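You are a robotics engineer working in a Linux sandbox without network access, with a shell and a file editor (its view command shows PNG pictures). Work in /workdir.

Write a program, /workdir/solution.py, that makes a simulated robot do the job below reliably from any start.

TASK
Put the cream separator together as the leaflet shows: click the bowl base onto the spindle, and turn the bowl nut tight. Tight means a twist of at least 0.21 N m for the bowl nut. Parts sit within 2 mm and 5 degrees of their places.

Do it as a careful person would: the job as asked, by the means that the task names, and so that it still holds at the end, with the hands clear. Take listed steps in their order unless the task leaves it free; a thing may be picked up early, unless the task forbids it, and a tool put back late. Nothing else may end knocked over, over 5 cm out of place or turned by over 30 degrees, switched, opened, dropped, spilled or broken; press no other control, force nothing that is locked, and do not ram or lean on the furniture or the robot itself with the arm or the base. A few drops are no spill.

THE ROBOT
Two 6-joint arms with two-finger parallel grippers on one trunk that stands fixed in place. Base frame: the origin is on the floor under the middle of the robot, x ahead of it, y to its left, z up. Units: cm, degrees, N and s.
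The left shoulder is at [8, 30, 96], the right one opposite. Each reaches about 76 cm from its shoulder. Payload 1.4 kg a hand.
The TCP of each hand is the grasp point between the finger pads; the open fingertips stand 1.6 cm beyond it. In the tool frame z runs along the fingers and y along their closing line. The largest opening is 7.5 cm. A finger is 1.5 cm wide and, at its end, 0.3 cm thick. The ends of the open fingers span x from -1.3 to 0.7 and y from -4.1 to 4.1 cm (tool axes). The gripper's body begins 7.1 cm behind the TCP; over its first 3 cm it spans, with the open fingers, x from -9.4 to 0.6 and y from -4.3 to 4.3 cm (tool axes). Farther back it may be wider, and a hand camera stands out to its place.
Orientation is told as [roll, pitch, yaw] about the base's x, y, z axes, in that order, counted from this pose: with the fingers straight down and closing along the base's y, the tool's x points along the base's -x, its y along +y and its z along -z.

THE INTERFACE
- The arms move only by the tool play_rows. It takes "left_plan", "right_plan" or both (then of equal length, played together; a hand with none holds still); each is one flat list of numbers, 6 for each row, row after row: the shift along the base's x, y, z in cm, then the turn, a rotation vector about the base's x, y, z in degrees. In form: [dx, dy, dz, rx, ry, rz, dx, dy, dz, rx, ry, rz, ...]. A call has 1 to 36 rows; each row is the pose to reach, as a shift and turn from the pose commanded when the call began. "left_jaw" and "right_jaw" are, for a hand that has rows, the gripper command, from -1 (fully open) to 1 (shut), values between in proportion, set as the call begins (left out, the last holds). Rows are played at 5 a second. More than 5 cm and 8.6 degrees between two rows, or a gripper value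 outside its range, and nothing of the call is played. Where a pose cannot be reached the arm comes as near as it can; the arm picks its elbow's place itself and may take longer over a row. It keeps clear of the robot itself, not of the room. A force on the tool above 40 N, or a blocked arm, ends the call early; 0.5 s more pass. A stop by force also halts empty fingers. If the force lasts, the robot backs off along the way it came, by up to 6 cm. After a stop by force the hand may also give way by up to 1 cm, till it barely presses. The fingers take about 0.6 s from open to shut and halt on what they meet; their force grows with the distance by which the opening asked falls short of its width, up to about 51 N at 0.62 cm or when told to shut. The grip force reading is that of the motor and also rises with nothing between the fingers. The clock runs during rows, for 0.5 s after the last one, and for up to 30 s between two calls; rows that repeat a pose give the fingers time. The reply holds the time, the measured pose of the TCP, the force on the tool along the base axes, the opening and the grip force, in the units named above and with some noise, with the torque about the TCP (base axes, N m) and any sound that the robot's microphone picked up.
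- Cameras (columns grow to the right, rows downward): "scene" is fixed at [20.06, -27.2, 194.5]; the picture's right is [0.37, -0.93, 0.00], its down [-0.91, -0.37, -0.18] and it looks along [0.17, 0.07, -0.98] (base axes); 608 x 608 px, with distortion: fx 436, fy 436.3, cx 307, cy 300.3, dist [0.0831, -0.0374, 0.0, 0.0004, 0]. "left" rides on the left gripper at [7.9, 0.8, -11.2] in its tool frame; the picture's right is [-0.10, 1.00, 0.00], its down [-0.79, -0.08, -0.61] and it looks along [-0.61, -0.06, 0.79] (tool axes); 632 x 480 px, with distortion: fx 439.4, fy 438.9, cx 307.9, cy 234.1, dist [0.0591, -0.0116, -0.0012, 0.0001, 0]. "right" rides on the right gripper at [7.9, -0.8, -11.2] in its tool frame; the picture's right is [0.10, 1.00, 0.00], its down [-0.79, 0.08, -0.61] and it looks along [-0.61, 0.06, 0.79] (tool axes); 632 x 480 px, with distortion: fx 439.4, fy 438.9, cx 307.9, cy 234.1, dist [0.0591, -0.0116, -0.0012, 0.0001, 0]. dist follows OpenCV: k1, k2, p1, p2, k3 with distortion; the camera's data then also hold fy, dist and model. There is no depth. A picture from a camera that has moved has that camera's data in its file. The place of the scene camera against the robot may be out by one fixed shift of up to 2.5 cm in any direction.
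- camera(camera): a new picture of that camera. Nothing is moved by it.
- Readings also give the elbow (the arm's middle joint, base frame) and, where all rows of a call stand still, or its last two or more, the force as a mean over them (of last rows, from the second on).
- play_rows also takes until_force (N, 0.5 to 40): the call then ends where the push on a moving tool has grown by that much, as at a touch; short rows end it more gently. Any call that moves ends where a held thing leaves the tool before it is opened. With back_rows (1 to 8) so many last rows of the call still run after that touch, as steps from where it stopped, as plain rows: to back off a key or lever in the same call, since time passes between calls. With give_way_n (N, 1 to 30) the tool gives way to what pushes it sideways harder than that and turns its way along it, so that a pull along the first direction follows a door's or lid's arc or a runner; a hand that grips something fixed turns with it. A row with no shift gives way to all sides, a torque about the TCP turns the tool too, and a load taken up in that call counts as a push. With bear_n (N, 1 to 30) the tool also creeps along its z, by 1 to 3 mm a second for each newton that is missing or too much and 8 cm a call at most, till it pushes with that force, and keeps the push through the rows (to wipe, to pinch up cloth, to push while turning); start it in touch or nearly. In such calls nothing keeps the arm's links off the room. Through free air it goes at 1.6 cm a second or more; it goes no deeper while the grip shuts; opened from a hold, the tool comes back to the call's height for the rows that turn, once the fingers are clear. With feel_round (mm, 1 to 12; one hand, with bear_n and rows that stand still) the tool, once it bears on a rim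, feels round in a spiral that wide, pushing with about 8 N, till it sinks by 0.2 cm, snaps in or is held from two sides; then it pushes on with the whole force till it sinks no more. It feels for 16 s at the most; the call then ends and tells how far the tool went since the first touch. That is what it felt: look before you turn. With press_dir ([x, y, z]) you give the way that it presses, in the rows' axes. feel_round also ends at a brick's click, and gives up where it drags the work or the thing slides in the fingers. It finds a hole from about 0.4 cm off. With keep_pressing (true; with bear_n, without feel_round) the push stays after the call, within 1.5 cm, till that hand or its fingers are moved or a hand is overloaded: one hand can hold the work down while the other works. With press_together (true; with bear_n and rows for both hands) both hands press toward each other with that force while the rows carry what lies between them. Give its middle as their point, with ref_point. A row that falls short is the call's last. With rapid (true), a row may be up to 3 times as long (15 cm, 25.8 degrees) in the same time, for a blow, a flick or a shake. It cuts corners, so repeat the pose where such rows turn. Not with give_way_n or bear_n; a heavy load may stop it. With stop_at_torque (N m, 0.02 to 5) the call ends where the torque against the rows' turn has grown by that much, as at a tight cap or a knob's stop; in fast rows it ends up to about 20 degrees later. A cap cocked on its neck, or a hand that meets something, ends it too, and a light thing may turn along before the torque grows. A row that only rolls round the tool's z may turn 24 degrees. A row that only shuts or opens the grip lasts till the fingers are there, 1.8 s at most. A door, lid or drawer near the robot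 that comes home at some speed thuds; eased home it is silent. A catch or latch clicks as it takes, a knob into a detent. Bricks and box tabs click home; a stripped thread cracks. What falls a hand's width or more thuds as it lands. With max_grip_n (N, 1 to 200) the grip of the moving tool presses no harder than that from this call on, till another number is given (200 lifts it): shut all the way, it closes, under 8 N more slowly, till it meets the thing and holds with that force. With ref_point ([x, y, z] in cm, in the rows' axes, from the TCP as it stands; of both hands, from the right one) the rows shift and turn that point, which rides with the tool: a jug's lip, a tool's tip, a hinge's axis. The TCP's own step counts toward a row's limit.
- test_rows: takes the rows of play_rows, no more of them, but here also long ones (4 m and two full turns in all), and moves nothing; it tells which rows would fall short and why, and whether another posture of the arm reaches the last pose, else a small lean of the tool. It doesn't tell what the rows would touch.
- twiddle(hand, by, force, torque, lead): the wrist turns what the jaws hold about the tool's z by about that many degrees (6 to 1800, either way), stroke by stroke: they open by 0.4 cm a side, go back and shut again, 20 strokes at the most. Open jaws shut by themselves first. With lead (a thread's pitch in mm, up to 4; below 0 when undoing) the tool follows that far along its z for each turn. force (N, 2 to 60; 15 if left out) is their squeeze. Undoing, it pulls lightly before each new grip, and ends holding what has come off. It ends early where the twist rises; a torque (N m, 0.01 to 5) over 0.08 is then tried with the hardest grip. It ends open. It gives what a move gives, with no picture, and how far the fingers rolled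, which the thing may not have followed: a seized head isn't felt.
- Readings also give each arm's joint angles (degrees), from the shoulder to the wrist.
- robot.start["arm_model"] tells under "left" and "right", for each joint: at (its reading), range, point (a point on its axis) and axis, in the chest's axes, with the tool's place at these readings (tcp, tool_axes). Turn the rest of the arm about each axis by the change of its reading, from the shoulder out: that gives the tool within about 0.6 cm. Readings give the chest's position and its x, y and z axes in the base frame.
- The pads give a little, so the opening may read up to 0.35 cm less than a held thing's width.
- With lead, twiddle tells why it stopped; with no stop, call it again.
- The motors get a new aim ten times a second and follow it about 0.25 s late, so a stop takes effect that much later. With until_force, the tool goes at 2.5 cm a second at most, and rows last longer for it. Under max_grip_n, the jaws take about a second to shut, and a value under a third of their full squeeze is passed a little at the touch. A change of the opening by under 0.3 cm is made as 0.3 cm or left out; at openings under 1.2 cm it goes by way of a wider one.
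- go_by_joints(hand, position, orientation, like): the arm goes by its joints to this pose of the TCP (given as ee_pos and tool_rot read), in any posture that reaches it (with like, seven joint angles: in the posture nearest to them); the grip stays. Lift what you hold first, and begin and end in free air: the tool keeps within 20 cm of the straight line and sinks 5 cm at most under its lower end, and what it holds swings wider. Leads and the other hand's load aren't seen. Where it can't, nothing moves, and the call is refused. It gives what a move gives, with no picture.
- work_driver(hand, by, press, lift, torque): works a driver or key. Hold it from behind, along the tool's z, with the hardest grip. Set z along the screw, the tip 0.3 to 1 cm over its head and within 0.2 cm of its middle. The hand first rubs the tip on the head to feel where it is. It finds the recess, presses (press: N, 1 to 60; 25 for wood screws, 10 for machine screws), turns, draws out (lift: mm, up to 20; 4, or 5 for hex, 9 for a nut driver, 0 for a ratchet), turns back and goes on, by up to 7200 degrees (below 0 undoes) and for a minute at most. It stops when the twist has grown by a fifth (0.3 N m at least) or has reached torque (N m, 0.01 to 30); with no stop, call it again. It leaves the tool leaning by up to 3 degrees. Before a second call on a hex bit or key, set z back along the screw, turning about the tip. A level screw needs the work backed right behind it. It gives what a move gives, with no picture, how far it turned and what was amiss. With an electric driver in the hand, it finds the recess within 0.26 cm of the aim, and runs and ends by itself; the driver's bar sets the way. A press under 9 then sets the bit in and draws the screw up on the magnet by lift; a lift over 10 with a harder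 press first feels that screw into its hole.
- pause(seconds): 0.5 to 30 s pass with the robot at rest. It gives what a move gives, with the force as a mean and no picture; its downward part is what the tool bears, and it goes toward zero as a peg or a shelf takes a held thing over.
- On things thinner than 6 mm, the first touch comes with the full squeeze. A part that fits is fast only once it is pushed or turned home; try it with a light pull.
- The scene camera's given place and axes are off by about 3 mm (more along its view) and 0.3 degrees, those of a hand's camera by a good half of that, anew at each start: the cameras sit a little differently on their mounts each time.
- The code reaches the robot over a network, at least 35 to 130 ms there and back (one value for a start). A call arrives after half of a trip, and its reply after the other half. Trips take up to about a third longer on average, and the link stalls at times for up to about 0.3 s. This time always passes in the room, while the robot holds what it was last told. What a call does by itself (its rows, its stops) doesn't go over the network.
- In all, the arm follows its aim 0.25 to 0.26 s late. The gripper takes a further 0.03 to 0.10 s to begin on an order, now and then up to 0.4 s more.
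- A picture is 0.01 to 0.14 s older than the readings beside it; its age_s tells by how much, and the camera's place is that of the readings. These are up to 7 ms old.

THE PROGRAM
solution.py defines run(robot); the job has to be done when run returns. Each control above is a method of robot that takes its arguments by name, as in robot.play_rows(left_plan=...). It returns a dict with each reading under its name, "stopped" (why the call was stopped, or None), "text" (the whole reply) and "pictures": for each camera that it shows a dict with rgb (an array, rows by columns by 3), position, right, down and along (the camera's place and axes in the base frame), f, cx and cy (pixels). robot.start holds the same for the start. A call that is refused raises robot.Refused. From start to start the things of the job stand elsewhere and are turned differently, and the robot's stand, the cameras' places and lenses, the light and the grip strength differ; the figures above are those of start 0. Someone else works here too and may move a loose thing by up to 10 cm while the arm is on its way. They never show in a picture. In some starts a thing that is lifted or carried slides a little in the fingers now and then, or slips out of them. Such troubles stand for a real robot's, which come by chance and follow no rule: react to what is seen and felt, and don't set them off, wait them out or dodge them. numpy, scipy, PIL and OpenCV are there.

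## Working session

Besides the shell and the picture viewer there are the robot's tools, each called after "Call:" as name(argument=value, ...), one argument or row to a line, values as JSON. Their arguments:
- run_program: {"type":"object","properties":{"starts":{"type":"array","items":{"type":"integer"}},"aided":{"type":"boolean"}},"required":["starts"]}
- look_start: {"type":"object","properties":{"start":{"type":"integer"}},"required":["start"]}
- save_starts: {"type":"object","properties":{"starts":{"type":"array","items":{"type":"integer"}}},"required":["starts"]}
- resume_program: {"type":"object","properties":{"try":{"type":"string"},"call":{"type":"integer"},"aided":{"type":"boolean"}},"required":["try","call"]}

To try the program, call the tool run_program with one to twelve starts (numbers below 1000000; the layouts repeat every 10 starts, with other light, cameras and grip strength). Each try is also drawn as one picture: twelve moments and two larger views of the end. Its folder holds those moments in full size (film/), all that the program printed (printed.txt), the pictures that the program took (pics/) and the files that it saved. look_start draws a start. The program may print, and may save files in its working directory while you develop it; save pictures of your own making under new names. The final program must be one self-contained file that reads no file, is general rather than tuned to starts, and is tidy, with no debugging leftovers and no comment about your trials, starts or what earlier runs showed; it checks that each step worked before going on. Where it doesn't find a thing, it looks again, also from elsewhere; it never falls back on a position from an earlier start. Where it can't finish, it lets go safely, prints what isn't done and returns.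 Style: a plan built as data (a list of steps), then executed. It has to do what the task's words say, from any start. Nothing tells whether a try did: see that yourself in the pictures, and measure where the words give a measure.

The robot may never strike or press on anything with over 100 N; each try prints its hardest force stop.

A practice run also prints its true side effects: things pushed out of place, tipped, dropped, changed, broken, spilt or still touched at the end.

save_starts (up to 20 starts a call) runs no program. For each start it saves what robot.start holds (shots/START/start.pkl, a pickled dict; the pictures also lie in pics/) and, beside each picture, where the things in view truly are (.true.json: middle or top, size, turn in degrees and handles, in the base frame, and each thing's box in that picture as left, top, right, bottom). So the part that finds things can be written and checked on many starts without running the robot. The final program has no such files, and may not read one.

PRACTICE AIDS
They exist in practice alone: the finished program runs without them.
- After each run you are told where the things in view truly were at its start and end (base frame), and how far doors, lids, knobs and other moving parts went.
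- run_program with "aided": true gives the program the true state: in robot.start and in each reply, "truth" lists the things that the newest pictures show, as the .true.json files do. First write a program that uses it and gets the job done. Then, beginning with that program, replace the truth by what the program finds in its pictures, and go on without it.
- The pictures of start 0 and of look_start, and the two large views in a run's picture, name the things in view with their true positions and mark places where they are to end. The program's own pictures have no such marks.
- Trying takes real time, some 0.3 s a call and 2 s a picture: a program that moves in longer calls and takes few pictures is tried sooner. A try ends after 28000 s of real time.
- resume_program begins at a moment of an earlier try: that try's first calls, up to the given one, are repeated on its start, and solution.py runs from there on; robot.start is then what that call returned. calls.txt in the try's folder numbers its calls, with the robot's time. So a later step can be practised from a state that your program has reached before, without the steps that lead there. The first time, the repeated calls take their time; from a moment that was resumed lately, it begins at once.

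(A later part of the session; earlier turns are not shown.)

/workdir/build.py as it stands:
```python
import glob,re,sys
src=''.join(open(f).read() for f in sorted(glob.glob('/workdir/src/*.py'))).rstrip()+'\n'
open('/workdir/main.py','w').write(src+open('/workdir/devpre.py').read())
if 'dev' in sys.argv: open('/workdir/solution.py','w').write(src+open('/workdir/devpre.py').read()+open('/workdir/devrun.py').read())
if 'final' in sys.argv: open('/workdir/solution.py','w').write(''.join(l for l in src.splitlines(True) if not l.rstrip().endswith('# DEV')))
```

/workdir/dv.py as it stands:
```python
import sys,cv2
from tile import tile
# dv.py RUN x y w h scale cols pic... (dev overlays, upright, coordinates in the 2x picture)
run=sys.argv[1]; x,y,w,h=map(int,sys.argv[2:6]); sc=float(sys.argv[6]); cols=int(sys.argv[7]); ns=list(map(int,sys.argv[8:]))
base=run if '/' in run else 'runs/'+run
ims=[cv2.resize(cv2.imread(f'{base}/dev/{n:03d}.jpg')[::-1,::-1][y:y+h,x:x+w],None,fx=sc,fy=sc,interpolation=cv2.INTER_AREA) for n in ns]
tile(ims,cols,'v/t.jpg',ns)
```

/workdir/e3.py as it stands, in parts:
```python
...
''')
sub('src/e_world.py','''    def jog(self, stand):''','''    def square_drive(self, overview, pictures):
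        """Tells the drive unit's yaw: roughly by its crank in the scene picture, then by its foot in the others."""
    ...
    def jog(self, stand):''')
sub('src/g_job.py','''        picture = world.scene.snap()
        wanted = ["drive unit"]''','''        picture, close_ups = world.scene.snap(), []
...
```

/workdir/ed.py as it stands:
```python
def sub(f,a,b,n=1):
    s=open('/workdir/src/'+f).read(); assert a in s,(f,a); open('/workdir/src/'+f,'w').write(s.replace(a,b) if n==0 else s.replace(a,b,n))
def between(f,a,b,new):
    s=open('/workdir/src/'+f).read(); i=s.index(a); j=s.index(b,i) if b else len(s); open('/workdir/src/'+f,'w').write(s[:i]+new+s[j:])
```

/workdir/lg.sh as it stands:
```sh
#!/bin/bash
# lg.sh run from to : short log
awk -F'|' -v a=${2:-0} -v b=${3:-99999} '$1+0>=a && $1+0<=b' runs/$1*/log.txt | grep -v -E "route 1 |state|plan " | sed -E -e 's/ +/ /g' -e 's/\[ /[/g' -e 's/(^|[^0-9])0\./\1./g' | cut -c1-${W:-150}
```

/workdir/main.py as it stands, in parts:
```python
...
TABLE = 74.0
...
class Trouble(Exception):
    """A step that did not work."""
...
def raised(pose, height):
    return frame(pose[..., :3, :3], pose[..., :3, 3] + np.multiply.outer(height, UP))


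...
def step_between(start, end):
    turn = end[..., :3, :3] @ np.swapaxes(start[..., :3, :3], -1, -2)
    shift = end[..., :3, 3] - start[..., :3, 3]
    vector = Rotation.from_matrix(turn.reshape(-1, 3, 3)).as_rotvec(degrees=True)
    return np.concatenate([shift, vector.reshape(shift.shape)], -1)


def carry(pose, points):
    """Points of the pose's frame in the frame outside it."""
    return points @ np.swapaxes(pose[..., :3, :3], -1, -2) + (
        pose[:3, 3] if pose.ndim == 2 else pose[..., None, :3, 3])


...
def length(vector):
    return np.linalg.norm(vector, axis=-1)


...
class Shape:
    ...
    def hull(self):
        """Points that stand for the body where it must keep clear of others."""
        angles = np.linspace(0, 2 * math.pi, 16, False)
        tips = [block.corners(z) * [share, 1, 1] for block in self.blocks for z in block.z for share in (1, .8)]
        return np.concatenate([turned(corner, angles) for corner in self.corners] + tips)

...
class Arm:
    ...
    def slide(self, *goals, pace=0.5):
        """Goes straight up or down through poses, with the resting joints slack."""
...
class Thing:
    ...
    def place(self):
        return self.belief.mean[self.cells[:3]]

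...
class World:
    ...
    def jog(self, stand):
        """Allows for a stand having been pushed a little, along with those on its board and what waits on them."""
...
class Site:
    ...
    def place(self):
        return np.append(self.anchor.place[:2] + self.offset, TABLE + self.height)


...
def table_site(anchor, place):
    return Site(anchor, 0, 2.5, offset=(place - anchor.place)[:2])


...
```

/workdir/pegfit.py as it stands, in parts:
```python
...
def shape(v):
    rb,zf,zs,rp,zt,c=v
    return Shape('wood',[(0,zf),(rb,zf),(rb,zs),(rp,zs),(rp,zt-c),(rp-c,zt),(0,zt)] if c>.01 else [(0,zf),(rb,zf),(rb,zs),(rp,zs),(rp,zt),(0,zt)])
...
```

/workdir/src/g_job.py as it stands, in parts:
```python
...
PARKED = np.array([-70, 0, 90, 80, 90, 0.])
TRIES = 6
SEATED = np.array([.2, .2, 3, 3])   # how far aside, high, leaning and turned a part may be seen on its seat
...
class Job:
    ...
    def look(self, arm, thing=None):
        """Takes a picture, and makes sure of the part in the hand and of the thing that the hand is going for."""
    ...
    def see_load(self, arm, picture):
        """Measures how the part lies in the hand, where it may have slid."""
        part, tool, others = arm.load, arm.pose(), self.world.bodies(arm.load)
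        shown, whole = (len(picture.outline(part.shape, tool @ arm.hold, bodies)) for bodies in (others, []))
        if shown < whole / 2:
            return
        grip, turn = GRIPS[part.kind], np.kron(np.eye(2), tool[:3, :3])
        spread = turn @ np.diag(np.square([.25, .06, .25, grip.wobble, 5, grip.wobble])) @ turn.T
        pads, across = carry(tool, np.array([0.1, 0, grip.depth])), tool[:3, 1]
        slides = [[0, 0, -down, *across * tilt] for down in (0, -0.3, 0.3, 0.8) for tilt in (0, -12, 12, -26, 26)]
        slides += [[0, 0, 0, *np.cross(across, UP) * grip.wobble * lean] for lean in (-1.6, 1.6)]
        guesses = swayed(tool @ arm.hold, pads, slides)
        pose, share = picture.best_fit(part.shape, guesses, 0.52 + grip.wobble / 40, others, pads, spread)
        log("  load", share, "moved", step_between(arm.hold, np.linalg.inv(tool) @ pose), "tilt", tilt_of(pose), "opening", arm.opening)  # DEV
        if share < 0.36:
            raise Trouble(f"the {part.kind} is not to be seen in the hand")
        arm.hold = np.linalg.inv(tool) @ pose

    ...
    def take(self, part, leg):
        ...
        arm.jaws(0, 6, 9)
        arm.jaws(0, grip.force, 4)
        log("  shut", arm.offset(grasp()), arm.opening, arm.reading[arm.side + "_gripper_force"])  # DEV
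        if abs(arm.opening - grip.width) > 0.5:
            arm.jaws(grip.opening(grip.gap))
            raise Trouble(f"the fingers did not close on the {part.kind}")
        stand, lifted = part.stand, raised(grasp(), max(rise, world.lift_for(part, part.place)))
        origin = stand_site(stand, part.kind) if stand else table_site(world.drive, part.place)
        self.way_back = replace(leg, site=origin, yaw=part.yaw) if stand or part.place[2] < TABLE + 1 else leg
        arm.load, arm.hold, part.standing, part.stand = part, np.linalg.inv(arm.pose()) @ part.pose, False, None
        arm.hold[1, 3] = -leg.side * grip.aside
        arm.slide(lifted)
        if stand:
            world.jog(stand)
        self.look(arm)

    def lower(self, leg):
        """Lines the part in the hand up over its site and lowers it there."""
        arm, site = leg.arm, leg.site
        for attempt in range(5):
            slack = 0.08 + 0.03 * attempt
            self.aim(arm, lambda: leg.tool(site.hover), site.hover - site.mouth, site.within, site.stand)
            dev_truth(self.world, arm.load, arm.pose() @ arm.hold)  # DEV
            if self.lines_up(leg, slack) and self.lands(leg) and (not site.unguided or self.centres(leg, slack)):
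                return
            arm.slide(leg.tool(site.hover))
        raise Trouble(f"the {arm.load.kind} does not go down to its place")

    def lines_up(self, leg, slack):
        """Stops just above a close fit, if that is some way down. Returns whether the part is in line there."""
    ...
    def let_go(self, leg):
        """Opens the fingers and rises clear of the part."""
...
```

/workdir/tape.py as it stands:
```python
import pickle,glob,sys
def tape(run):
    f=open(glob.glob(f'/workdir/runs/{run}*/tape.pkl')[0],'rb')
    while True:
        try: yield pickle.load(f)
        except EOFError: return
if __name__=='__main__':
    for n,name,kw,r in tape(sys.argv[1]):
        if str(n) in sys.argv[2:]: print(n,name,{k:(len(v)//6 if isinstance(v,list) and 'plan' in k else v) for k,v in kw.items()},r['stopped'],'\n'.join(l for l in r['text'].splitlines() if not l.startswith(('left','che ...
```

```bash
cd /workdir; W=170 ./lg.sh 026_start80 108 135 | grep -v "TRUTH"; W=170 ./lg.sh 026_start80 460 470 | grep -v "TRUTH\|settle"; W=170 ./lg.sh 026_start82 28 42 | grep -v "TRUTH\|settle"; W=170 ./lg.sh 026_start83 238 250 | grep -v "TRUTH\|settle"
```

```text
108|p34 look right jump [. -.01 -.01 -. .02 -.02] crea73 base87 skim57 unit68
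108|p34 load .88 moved [. -. -. -.04 -.02 .02] tilt .47 opening 2.24
108|p34 aim 1 .05
110|p35 look right jump [-.02 -.09 -. .01 -.04 -.12] seal92 crea78 base70 skim80 unit60
110|p35 load .86 moved [.01 .01 -.01 -.01 -.01 -. ] tilt .49 opening 2.24
110|p35 lowered [-. .02 .14] .49 [.5, -.7, .3]
113|p36 look right jump [. .12 -.03 -. .01 .15] dist78 seal67 crea79 base61 skim66 unit58
113|p36 left [-.02 -.01 .01] .87 [-.08 -.02 .1 .1 -.28 -. ]
113|p36 LEG cone disc right 25 0 swing -7.31 3.4 to [48.74 -32.61 84.37] elbow 149.42 88.38
116|p36 settle [. -.07 .1 ] err [.14 .38 -.14 -.04 . .04] bias [-.06 -.47 .08 -.23 .13 -.01]
117|p37 look right jump [-.02 .07 -.01 .01 .12 .05] top83 disc87 peg96 disc83 peg92 disc92 tank61 disc78 peg90 disc82 peg72 disc79 peg64 skim78 unit74
117|p37 aim 0 .03
118|p37 SHORT ["right hand out of reach, approached as far as the arm can: row 4 (row 4: the arm would meet the robot's body; short by .5 cm and .0 degrees)"]
119|p37 TROUBLE a pose was out of reach 
121|p37 LEG cone disc right 30 0 swing -37.33 3.42 to [48.75 -32.61 84.37] elbow 149.77 95.89
124|p37 SHORT ["right hand out of reach, approached as far as the arm can: row 7 (row 7: the arm would meet the robot's body; short by .6 cm and .0 degrees)"]
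125|p37 TROUBLE a pose was out of reach 
125|p37 LEG cone disc right 35 0 swing 42.67 3.42 to [48.75 -32.61 84.37] elbow 151.94 102.85
128|p37 settle [.06 -.18 .02] err [.5 .06 -.07 .04 .23 .55] bias [-.06 -.47 .08 -.23 .13 -.01]
129|p38 look right jump [.02 -.04 -. .1 -.26 -.01] top84 peg91 disc88 peg84 disc88 peg70 disc93 tank69 disc74 peg73 disc78 peg79 disc67 peg60 skim71
129|p38 aim 0 .26
130|p38 settle [.13 . .06] err [-.15 .16 -.04 .31 -.29 -.1 ] bias [-.06 -.47 .08 -.23 .13 -.01]
131|p38 settle [-.06 .2 .06] err [-.46 .16 .04 -.15 -.05 -.24] bias [-.18 -.34 .05 .01 -.1 -.09]
132|p38 settle [-.12 -.19 -.08] err [.54 .24 -.69 .64 .25 .13] bias [-.46 -.24 .08 -.08 -.13 -.23]
133|p38 settle [.02 -.07 -.03] err [.07 -.13 .13 -.15 -.16 -.02] bias [-.24 -.14 -.2 .18 -.03 -.18]
134|p39 look right jump [.02 -.06 -.01 .02 -.02 -.11] top83 peg86 disc90 peg85 disc80 peg70 disc83 tank64 disc75 peg85 disc79 peg81 disc71 peg67 skim71
134|p39 aim 1 .14
135|p39 trim [-.03 -.22 .04] err [.33 .03 .44 -1.02 -.01 .27]
460|p109 twist -28.0 .46 3.02 50.9 off [-.14 -.02 -.19]
460|p109 stroke 19 0 felt 2
461|p110 look right jump [.02 .08 -.01 .02 -.01 .16] nut98 guar96 stop80 hold89 base87 hood81 unit73
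461|p110 nut -.0
463|p110 LEG bowl guard right 40 -1 swing -5.04 -6.61 to [48.81 -32.63 81.83] elbow 124.64 102.29
464|p110 route 11 .12
467|p110 spot bowl guard [44.57 -47.95 74. ] [37.57 -46.01 74. ] .39
467|p111 look right jump [-.02 .05 -.01 .02 -.05 .05] guar6 crea78 hold88 floa75 cham77
467|p111 TROUBLE the bowl guard is not where it was 
469|p111 FIND bowl guard [44.57 -47.95 74. ] True
28|p12 look right jump [.15 .01 .01 -.01 -.06 .19] dist82 guar80 crea75 seal97 stan89 stop81 hold89 base77 unit73 skim72 cham65
28|p12 aim 0 .07
29|p12 trim [-.06 .02 -.08] err [.01 -.12 -.01 -.05 .18 .34]
31|p12 shut [-.11 .04 -.19] 1.5 49.7
33|p12 nudged bowl guard [2.52 -1.41 . -. .01 -. ] .02 .6
33|p13 look right jump [-.04 -.06 -.08 . .07 -.12] dist70 guar60 seal97 stan88 stop85 hold76 unit71 skim53 cham67
33|p13 load .29 moved [1.21 . .96 -.08 1.62 .07] tilt 2.82 opening 1.5
33|p13 TROUBLE the bowl base is not to be seen in the hand 
38|p14 look right jump [.01 -.06 .06 .03 -.04 -.08] dist79 guar96 seal97 stan74 stop83 hold85 unit75 skim60 cham72
38|p14 load .31 moved [1.97 -.08 .28 .47 13.77 -.33] tilt 14.05 opening 1.5
238|p68 look right jump [.01 .03 .06 . -. .02] dist82 base92
238|p68 load .9 moved [-.01 .01 . -.4 .51 .34] tilt .61 opening 4.87
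238|p68 aim 0 .14
240|p69 look right jump [-.02 .05 -.01 .02 -.02 .07] dist89 crea89 base79 seal88 disc72 disc68 disc51 skim83 disc48 unit51
240|p69 load .96 moved [. .01 .03 -.23 .4 .02] tilt .81 opening 4.87
240|p69 lowered [.03 .09 .77] .81 [-.4, -.1, .4]
243|p70 look right jump [.01 -.09 -.03 -.06 .04 -.06] dist64 base88 disc81 disc81 disc63 skim75 disc73
243|p70 left [-.02 -.05 -.04] .85 [-.01 -.04 -.04 1.6 -.13 . ]
243|p70 LEG cone disc right 50 0 swing 1.21 -.47 to [58.43 -13.2 86.44] elbow 37.35 87.1
244|p70 TROUBLE there is no free way for the arm 
244|p70 LEG cone disc left 35 0 swing 2.98 -3.18 to [41.17 3.67 76.1 ] elbow 139.59 117.5
249|p71 look left jump [-.07 .02 -.08 .11 .02 -.03] tank70 disc67 peg49 peg74 disc80 peg72 peg80 skim46 peg77
249|p71 aim 0 .19
```

```bash
cd /workdir; sed -i "s#sub('src/#sub('#" e3.py; python3 e3.py; python3 build.py; W=170 ./lg.sh 026_start82 38 62 | grep -v "settle" | cut -c1-150; python3 dv.py 026_start82 0 0 1264 960 0.5 3 12 13 14 15 16 17
```

```text
38|p14 look right jump [.01 -.06 .06 .03 -.04 -.08] dist79 guar96 seal97 stan74 stop83 hold85 unit75 skim60 cham72
38|p14 load .31 moved [1.97 -.08 .28 .47 13.77 -.33] tilt 14.05 opening 1.5
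43|p15 look right jump [-.03 .07 -.02 -.01 . .12] top77 dist84 guar91 crea73 tank68 disc92 disc68 unit55 skim60
43|p15 load .39 moved [2. -.06 .47 .42 12.46 -.32] tilt 12.58 opening 1.5
43|p15 aim 0 1.7
47|p16 look right jump [-.01 . -.05 -.01 .02 -.02] top75 dist81 guar90 crea76 tank69 disc78 unit63 skim59
47|p16 load .64 moved [-.42 .08 1.38 -.39 -11.98 .26] tilt 11.55 opening 1.5
47|p16 aim 1 1.06
50|p17 look right jump [.02 -.16 -.03 -.03 .04 -.22] top76 dist82 guar83 crea72 tank67 disc92 disc62 unit63 skim63
50|p17 load .65 moved [.02 -.02 -.06 .05 -.44 -.05] tilt .3 opening 1.5
50|p17 aim 2 .09
50|p17 TRUTH base est [-16.12 -7.56 81.48]
52|p18 look right jump [-.01 .02 .01 .02 .02 .03] top77 dist79 guar88 crea78 tank70 disc76 unit78 skim62
52|p18 load .59 moved [.03 -.01 -.06 -.02 -.15 -.05] tilt .35 opening 1.5
52|p18 lowered [-.01 .06 .15] .35 [.5, -.7, -.1]
52|p18 TRUTH base est [-16.1 -7.58 79.01]
54|p18 LEG bowl base right 35 0 swing -.1 2.57 to [59. -12.36 82.24] elbow 130.84 67.85
59|p19 look right jump [.03 .05 .04 .04 -.05 .09] top80 dist79 guar86 crea66 tank68 base51 disc95 disc72 unit75 skim64
59|p19 aim 0 .18
62|p20 look right jump [-.01 .03 -.01 -.02 .01 .06] top82 dist80 guar87 crea71 tank76 base54 disc96 disc65 unit77 skim66
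62|p20 aim 1 .05
```

View /workdir/v/t.jpg

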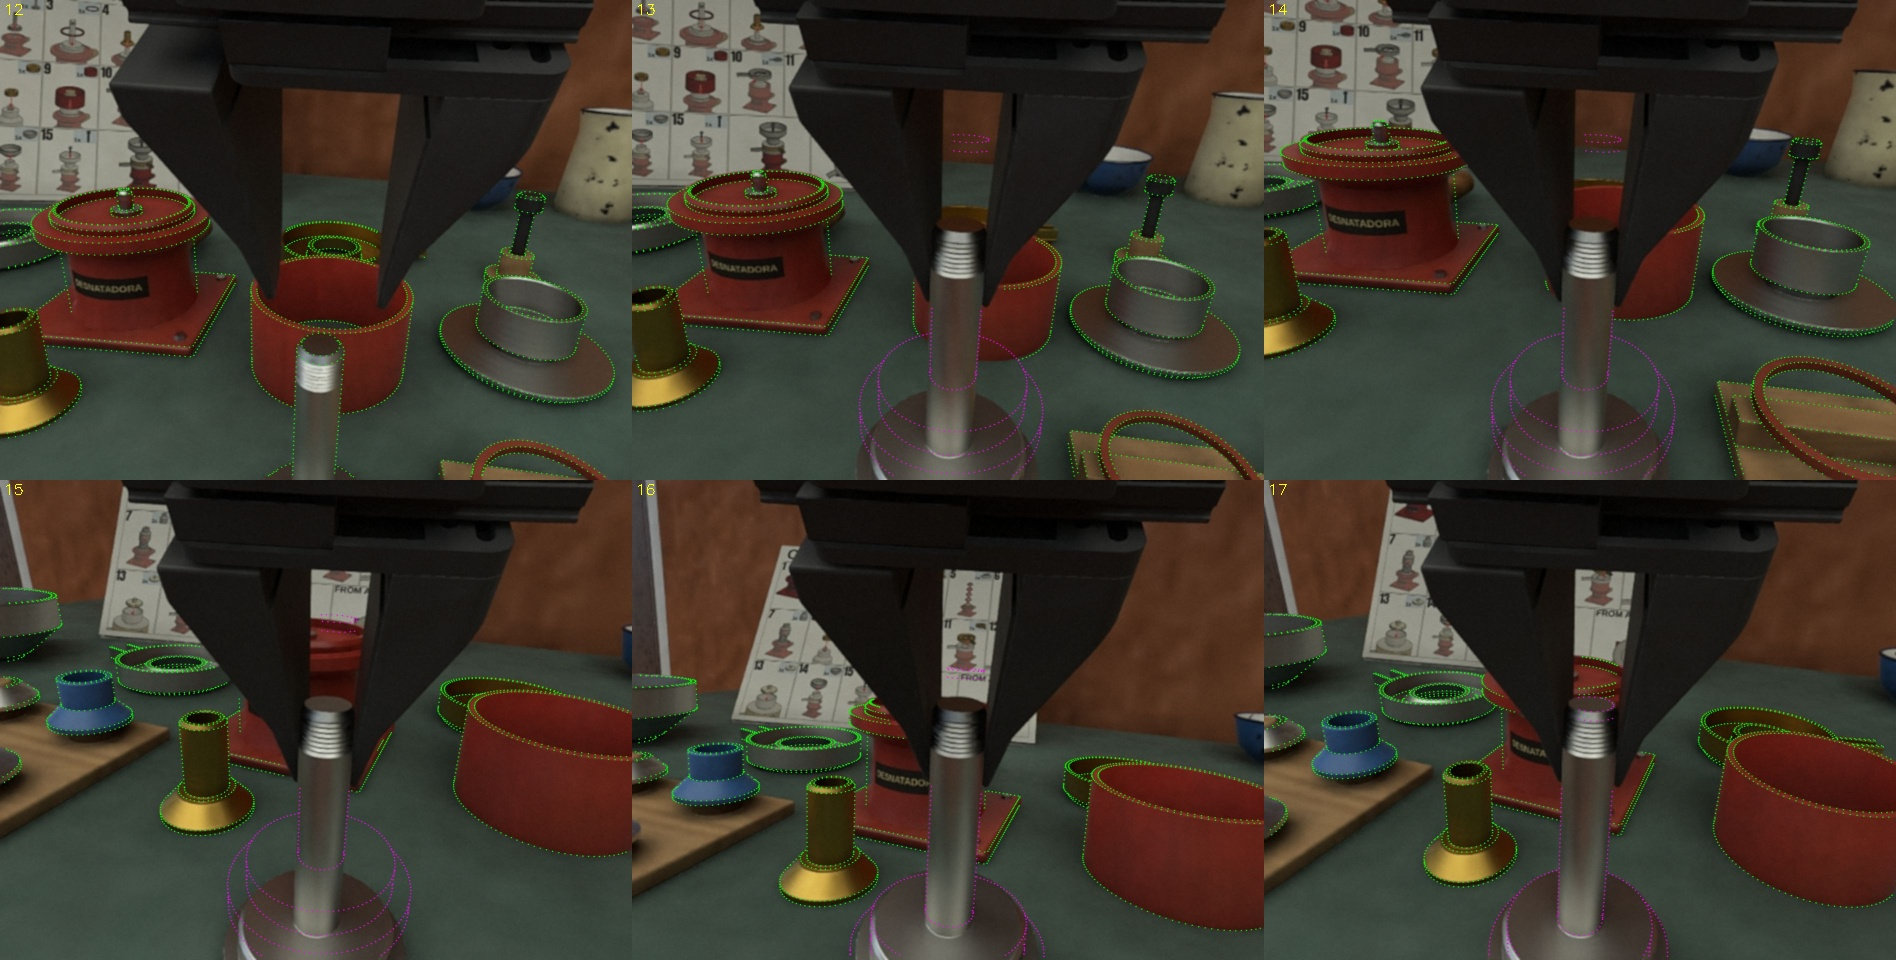

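```bash
cd /workdir; cat > e4.py <<'E'
from ed import sub
sub('g_job.py','''        slides = [[0, 0, -down, *across * tilt] for down in (0, -0.3, 0.3, 0.8) for tilt in (0, -12, 12, -26, 26)]
''','''        downs = [0, -0.3, 0.3, *np.arange(0.8, part.shape.height - grip.low, 0.8), 0.6]
        slides = [[0, 0, -down, *across * tilt] for down in downs for tilt in (0, -12, 12, -26, 26)]
''')
sub('g_job.py','''        self.way_back = replace(leg, site=origin, yaw=part.yaw) if stand or part.place[2] < TABLE + 1 else leg
''','''        on_table = not stand and part.place[2] < TABLE + 1
        self.way_back = replace(leg, site=origin, yaw=part.yaw) if stand or on_table else leg
''')
sub('g_job.py','''            world.jog(stand)
        self.look(arm)
''','''            world.jog(stand)
        gripped = arm.hold
        self.look(arm)
        slid = step_between(gripped, arm.hold)
        if on_table and (length(slid[:3]) > 1 or length(slid[3:]) > 9 + grip.wobble):
            self.set_down(leg)
            raise Trouble(f"the {part.kind} has slid in the fingers")

    def set_down(self, leg):
        """Lowers the part in the hand straight onto the table, however it hangs, and lets it go."""
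        arm, part = leg.arm, leg.arm.load
        pose = arm.pose() @ arm.hold
        arm.slide(raised(arm.pose(), TABLE + 0.1 - carry(pose, part.shape.hull())[:, 2].min()))
        self.let_go(replace(leg, site=table_site(self.world.drive, pose[:3, 3])))
        part.seen = False
''')
sub('g_job.py','TRIES = 6','TRIES = 8')
E
python3 e4.py; python3 build.py; cat > fin.py <<'E'
import sys,glob,math,numpy as np
from tape import tape
for d in sorted(sum([glob.glob(f'runs/{a}*') for a in sys.argv[1:]],[])):
    T={}
    for n,name,kw,r in tape(d[5:]):
        for t in r.get('truth') or []: T[t['name']]=t
    ax=np.array((48.5,-33.) if d[-1]=='0' else (58.5,-13.)); out=[]
    for k in ('bowl guard','skim spout','cream spout','float chamber','milk float','milk tank','tank stopper'):
        t=T[k]; c=np.array(t['centre'][:2])-{"skim spout":2.715,"cream spout":2.065}.get(k,0)*np.array([math.cos(math.radians(t['yaw'])),math.sin(math.radians(t['yaw']))])-ax
        out.append('%s %.2f,%.2f'%(k.split()[-1][:4] if 'spout' not in k else k[:4],*c))
    print(d[-2:],' | '.join(out))
E
python3 fin.py 026; grep -h "twist" runs/026_start8[0-5]/log.txt | awk '{print $1,$4}' | tr '\n' ';' | cut -c1-1500
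```

```text
368|p105 0.03;372|p105 0.06;376|p105 0.06;380|p105 0.09;385|p106 0.05;389|p106 0.05;393|p106 0.02;397|p106 0.05;402|p107 0.05;406|p107 0.05;410|p107 0.07;414|p107 0.13;419|p108 0.01;423|p108 -0.01;427|p108 -0.04;431|p108 0.06;436|p109 0.05;440|p109 -0.02;444|p109 0.07;445|p109 0.06;446|p109 0.05;447|p109 0.08;448|p109 0.09;449|p109 0.06;450|p109 0.06;451|p109 0.05;455|p109 0.14;456|p109 0.24;457|p109 0.21;458|p109 0.28;459|p109 0.38;460|p109 0.46;362|p106 0.06;366|p106 0.06;370|p106 0.09;374|p106 0.06;379|p107 0.05;383|p107 0.05;387|p107 0.08;391|p107 0.08;396|p108 0.02;400|p108 0.02;404|p108 0.06;408|p108 0.07;413|p109 0.13;417|p109 0.04;421|p109 0.12;425|p109 0.1;430|p110 0.05;434|p110 0.03;438|p110 0.05;439|p110 0.06;440|p110 0.03;441|p110 0.02;442|p110 0.07;443|p110 0.08;444|p110 0.1;445|p110 0.14;449|p110 0.07;450|p110 0.02;451|p110 0.07;452|p110 0.02;453|p110 0.09;454|p110 0.1;455|p110 0.04;456|p110 0.19;461|p111 0.54;462|p111 0.19;454|p130 0.1;458|p130 0.07;462|p130 0.08;466|p130 0.01;471|p131 0.09;475|p131 0.1;479|p131 0.04;483|p131 0.06;488|p132 0.05;492|p132 0.08;496|p132 0.04;500|p132 0.06;505|p133 0.1;509|p133 0.09;513|p133 0.04;517|p133 0.07;522|p134 0.08;526|p134 0.09;530|p134 0.07;531|p134 0.01;532|p134 0.09;533|p134 0.09;534|p134 0.05;535|p134 0.1;536|p134 0.12;541|p134 0.36;442|p123 0.1;446|p123 0.09;450|p123 0.05;454|p123 0.08;459|p124 0.04;463|p124 0.1;467|p124 0.11;471|p124 0.06;476|p125 0.03;480|p125 0.03;484|p125 0.02;488|p125 0.07;493|p126 0.09;497|p126Traceback (most recent call last):
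  File "/workdir/fin.py", line 9, in <module>
    t=T[k]; c=np.array(t['centre'][:2])-{"skim spout":2.715,"cream spout":2.065}.get(k,0)*np.array([math.cos(math.radians(t['yaw'])),math.sin(math.radians(t['yaw']))])-ax
      ~^^^
KeyError: 'milk tank'
```

```bash
cd /workdir; sed -i 's/        t=T\[k\]; /        if k not in T: continue\n        t=T[k]; /' fin.py; python3 fin.py 026; for r in runs/026_start8*; do grep -h "twist\|torque" $r/log.txt | tail -n 5 | awk '{printf "%s ", ($2=="twist")?$4:"STOP"}'; echo; done; (OMP_NUM_THREADS=1 python3 mock.py 20 21 32 23 24 > m1.txt 2>&1 &) ; OMP_NUM_THREADS=1 timeout 560 python3 mock.py 25 26 27 28 29 > m2.txt 2>&1; cat m1.txt m2.txt
```

```text
80 guar 0.00,0.00 | skim 0.06,0.05 | crea 0.10,0.11 | cham 0.20,0.10 | floa 0.30,0.10
81 guar 0.00,0.00 | skim 0.02,0.03 | crea -0.07,0.09 | cham -0.10,0.10 | floa 0.00,0.10 | tank -0.10,0.10 | stop -0.10,0.10
82 guar 0.00,0.00 | skim -0.04,0.05 | crea 0.00,0.01 | cham 0.10,0.10 | floa 0.10,0.10
83 guar 0.00,0.00 | skim 0.09,0.06 | crea -0.04,0.07 | cham 0.00,0.00 | floa -0.10,0.00 | tank -0.10,0.00 | stop 0.00,0.00
84 guar 0.00,-0.10 | skim 0.14,-0.10 | crea 0.00,-0.09 | cham -0.10,-0.10 | floa -0.10,0.00
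85 guar 0.00,0.00 | skim 0.07,0.00 | crea 0.16,-0.03 | cham 0.20,0.00 | floa 0.20,0.00
86 guar 9.30,-12.90 | skim 5.47,14.95 | crea 18.67,-10.15 | cham -0.80,-30.00 | floa -3.50,-41.60 | tank 9.00,35.50 | stop 12.00,-35.60
87 guar 0.00,-0.10 | skim 0.06,-0.05 | crea 0.03,0.09 | cham 0.00,0.10 | floa 0.10,0.10 | tank 0.00,0.10 | stop -0.10,0.10
88 guar -0.10,0.00 | skim 0.07,0.00 | crea 0.13,-0.01 | cham 0.10,0.10 | floa 0.10,0.10
89 guar -0.10,0.00 | skim -0.08,0.05 | crea 21.54,-11.46 | cham 4.40,-29.10 | floa 5.90,-42.90
0.24 0.21 0.28 0.38 0.46 
0.04 0.19 0.54 0.19 STOP 
0.05 0.1 0.12 STOP 0.36 
0.3 0.3 0.3 0.44 0.57 
0.1 0.21 0.28 0.35 0.41 
0.18 0.29 0.25 0.46 0.56 
0.17 0.25 0.27 0.33 0.51 
0.11 0.16 0.32 0.37 0.48 
0.17 0.27 0.28 0.4 0.46 
0.06 0.16 0.3 0.57 0.45 
20 cpu 81 sim 1123 calls 500
21 cpu 107 sim 1328 calls 564
32 cpu 89 sim 1313 calls 560
23 cpu 85 sim 1336 calls 570
24 cpu 56 sim 1316 calls 561
25 cpu 103 sim 1244 calls 533
26 cpu 92 sim 1339 calls 572
27 cpu 105 sim 1401 calls 597
28 cpu 106 sim 1394 calls 594
29 cpu 73 sim 1424 calls 609
```

```bash
cd /workdir; cat cfg.py; python3 build.py dev; df -h /workdir | tail -1; du -sh runs
```

```text
STEPS=range(20)
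/dev/vda        252G   13G   69G  16% /
12G	runs
```

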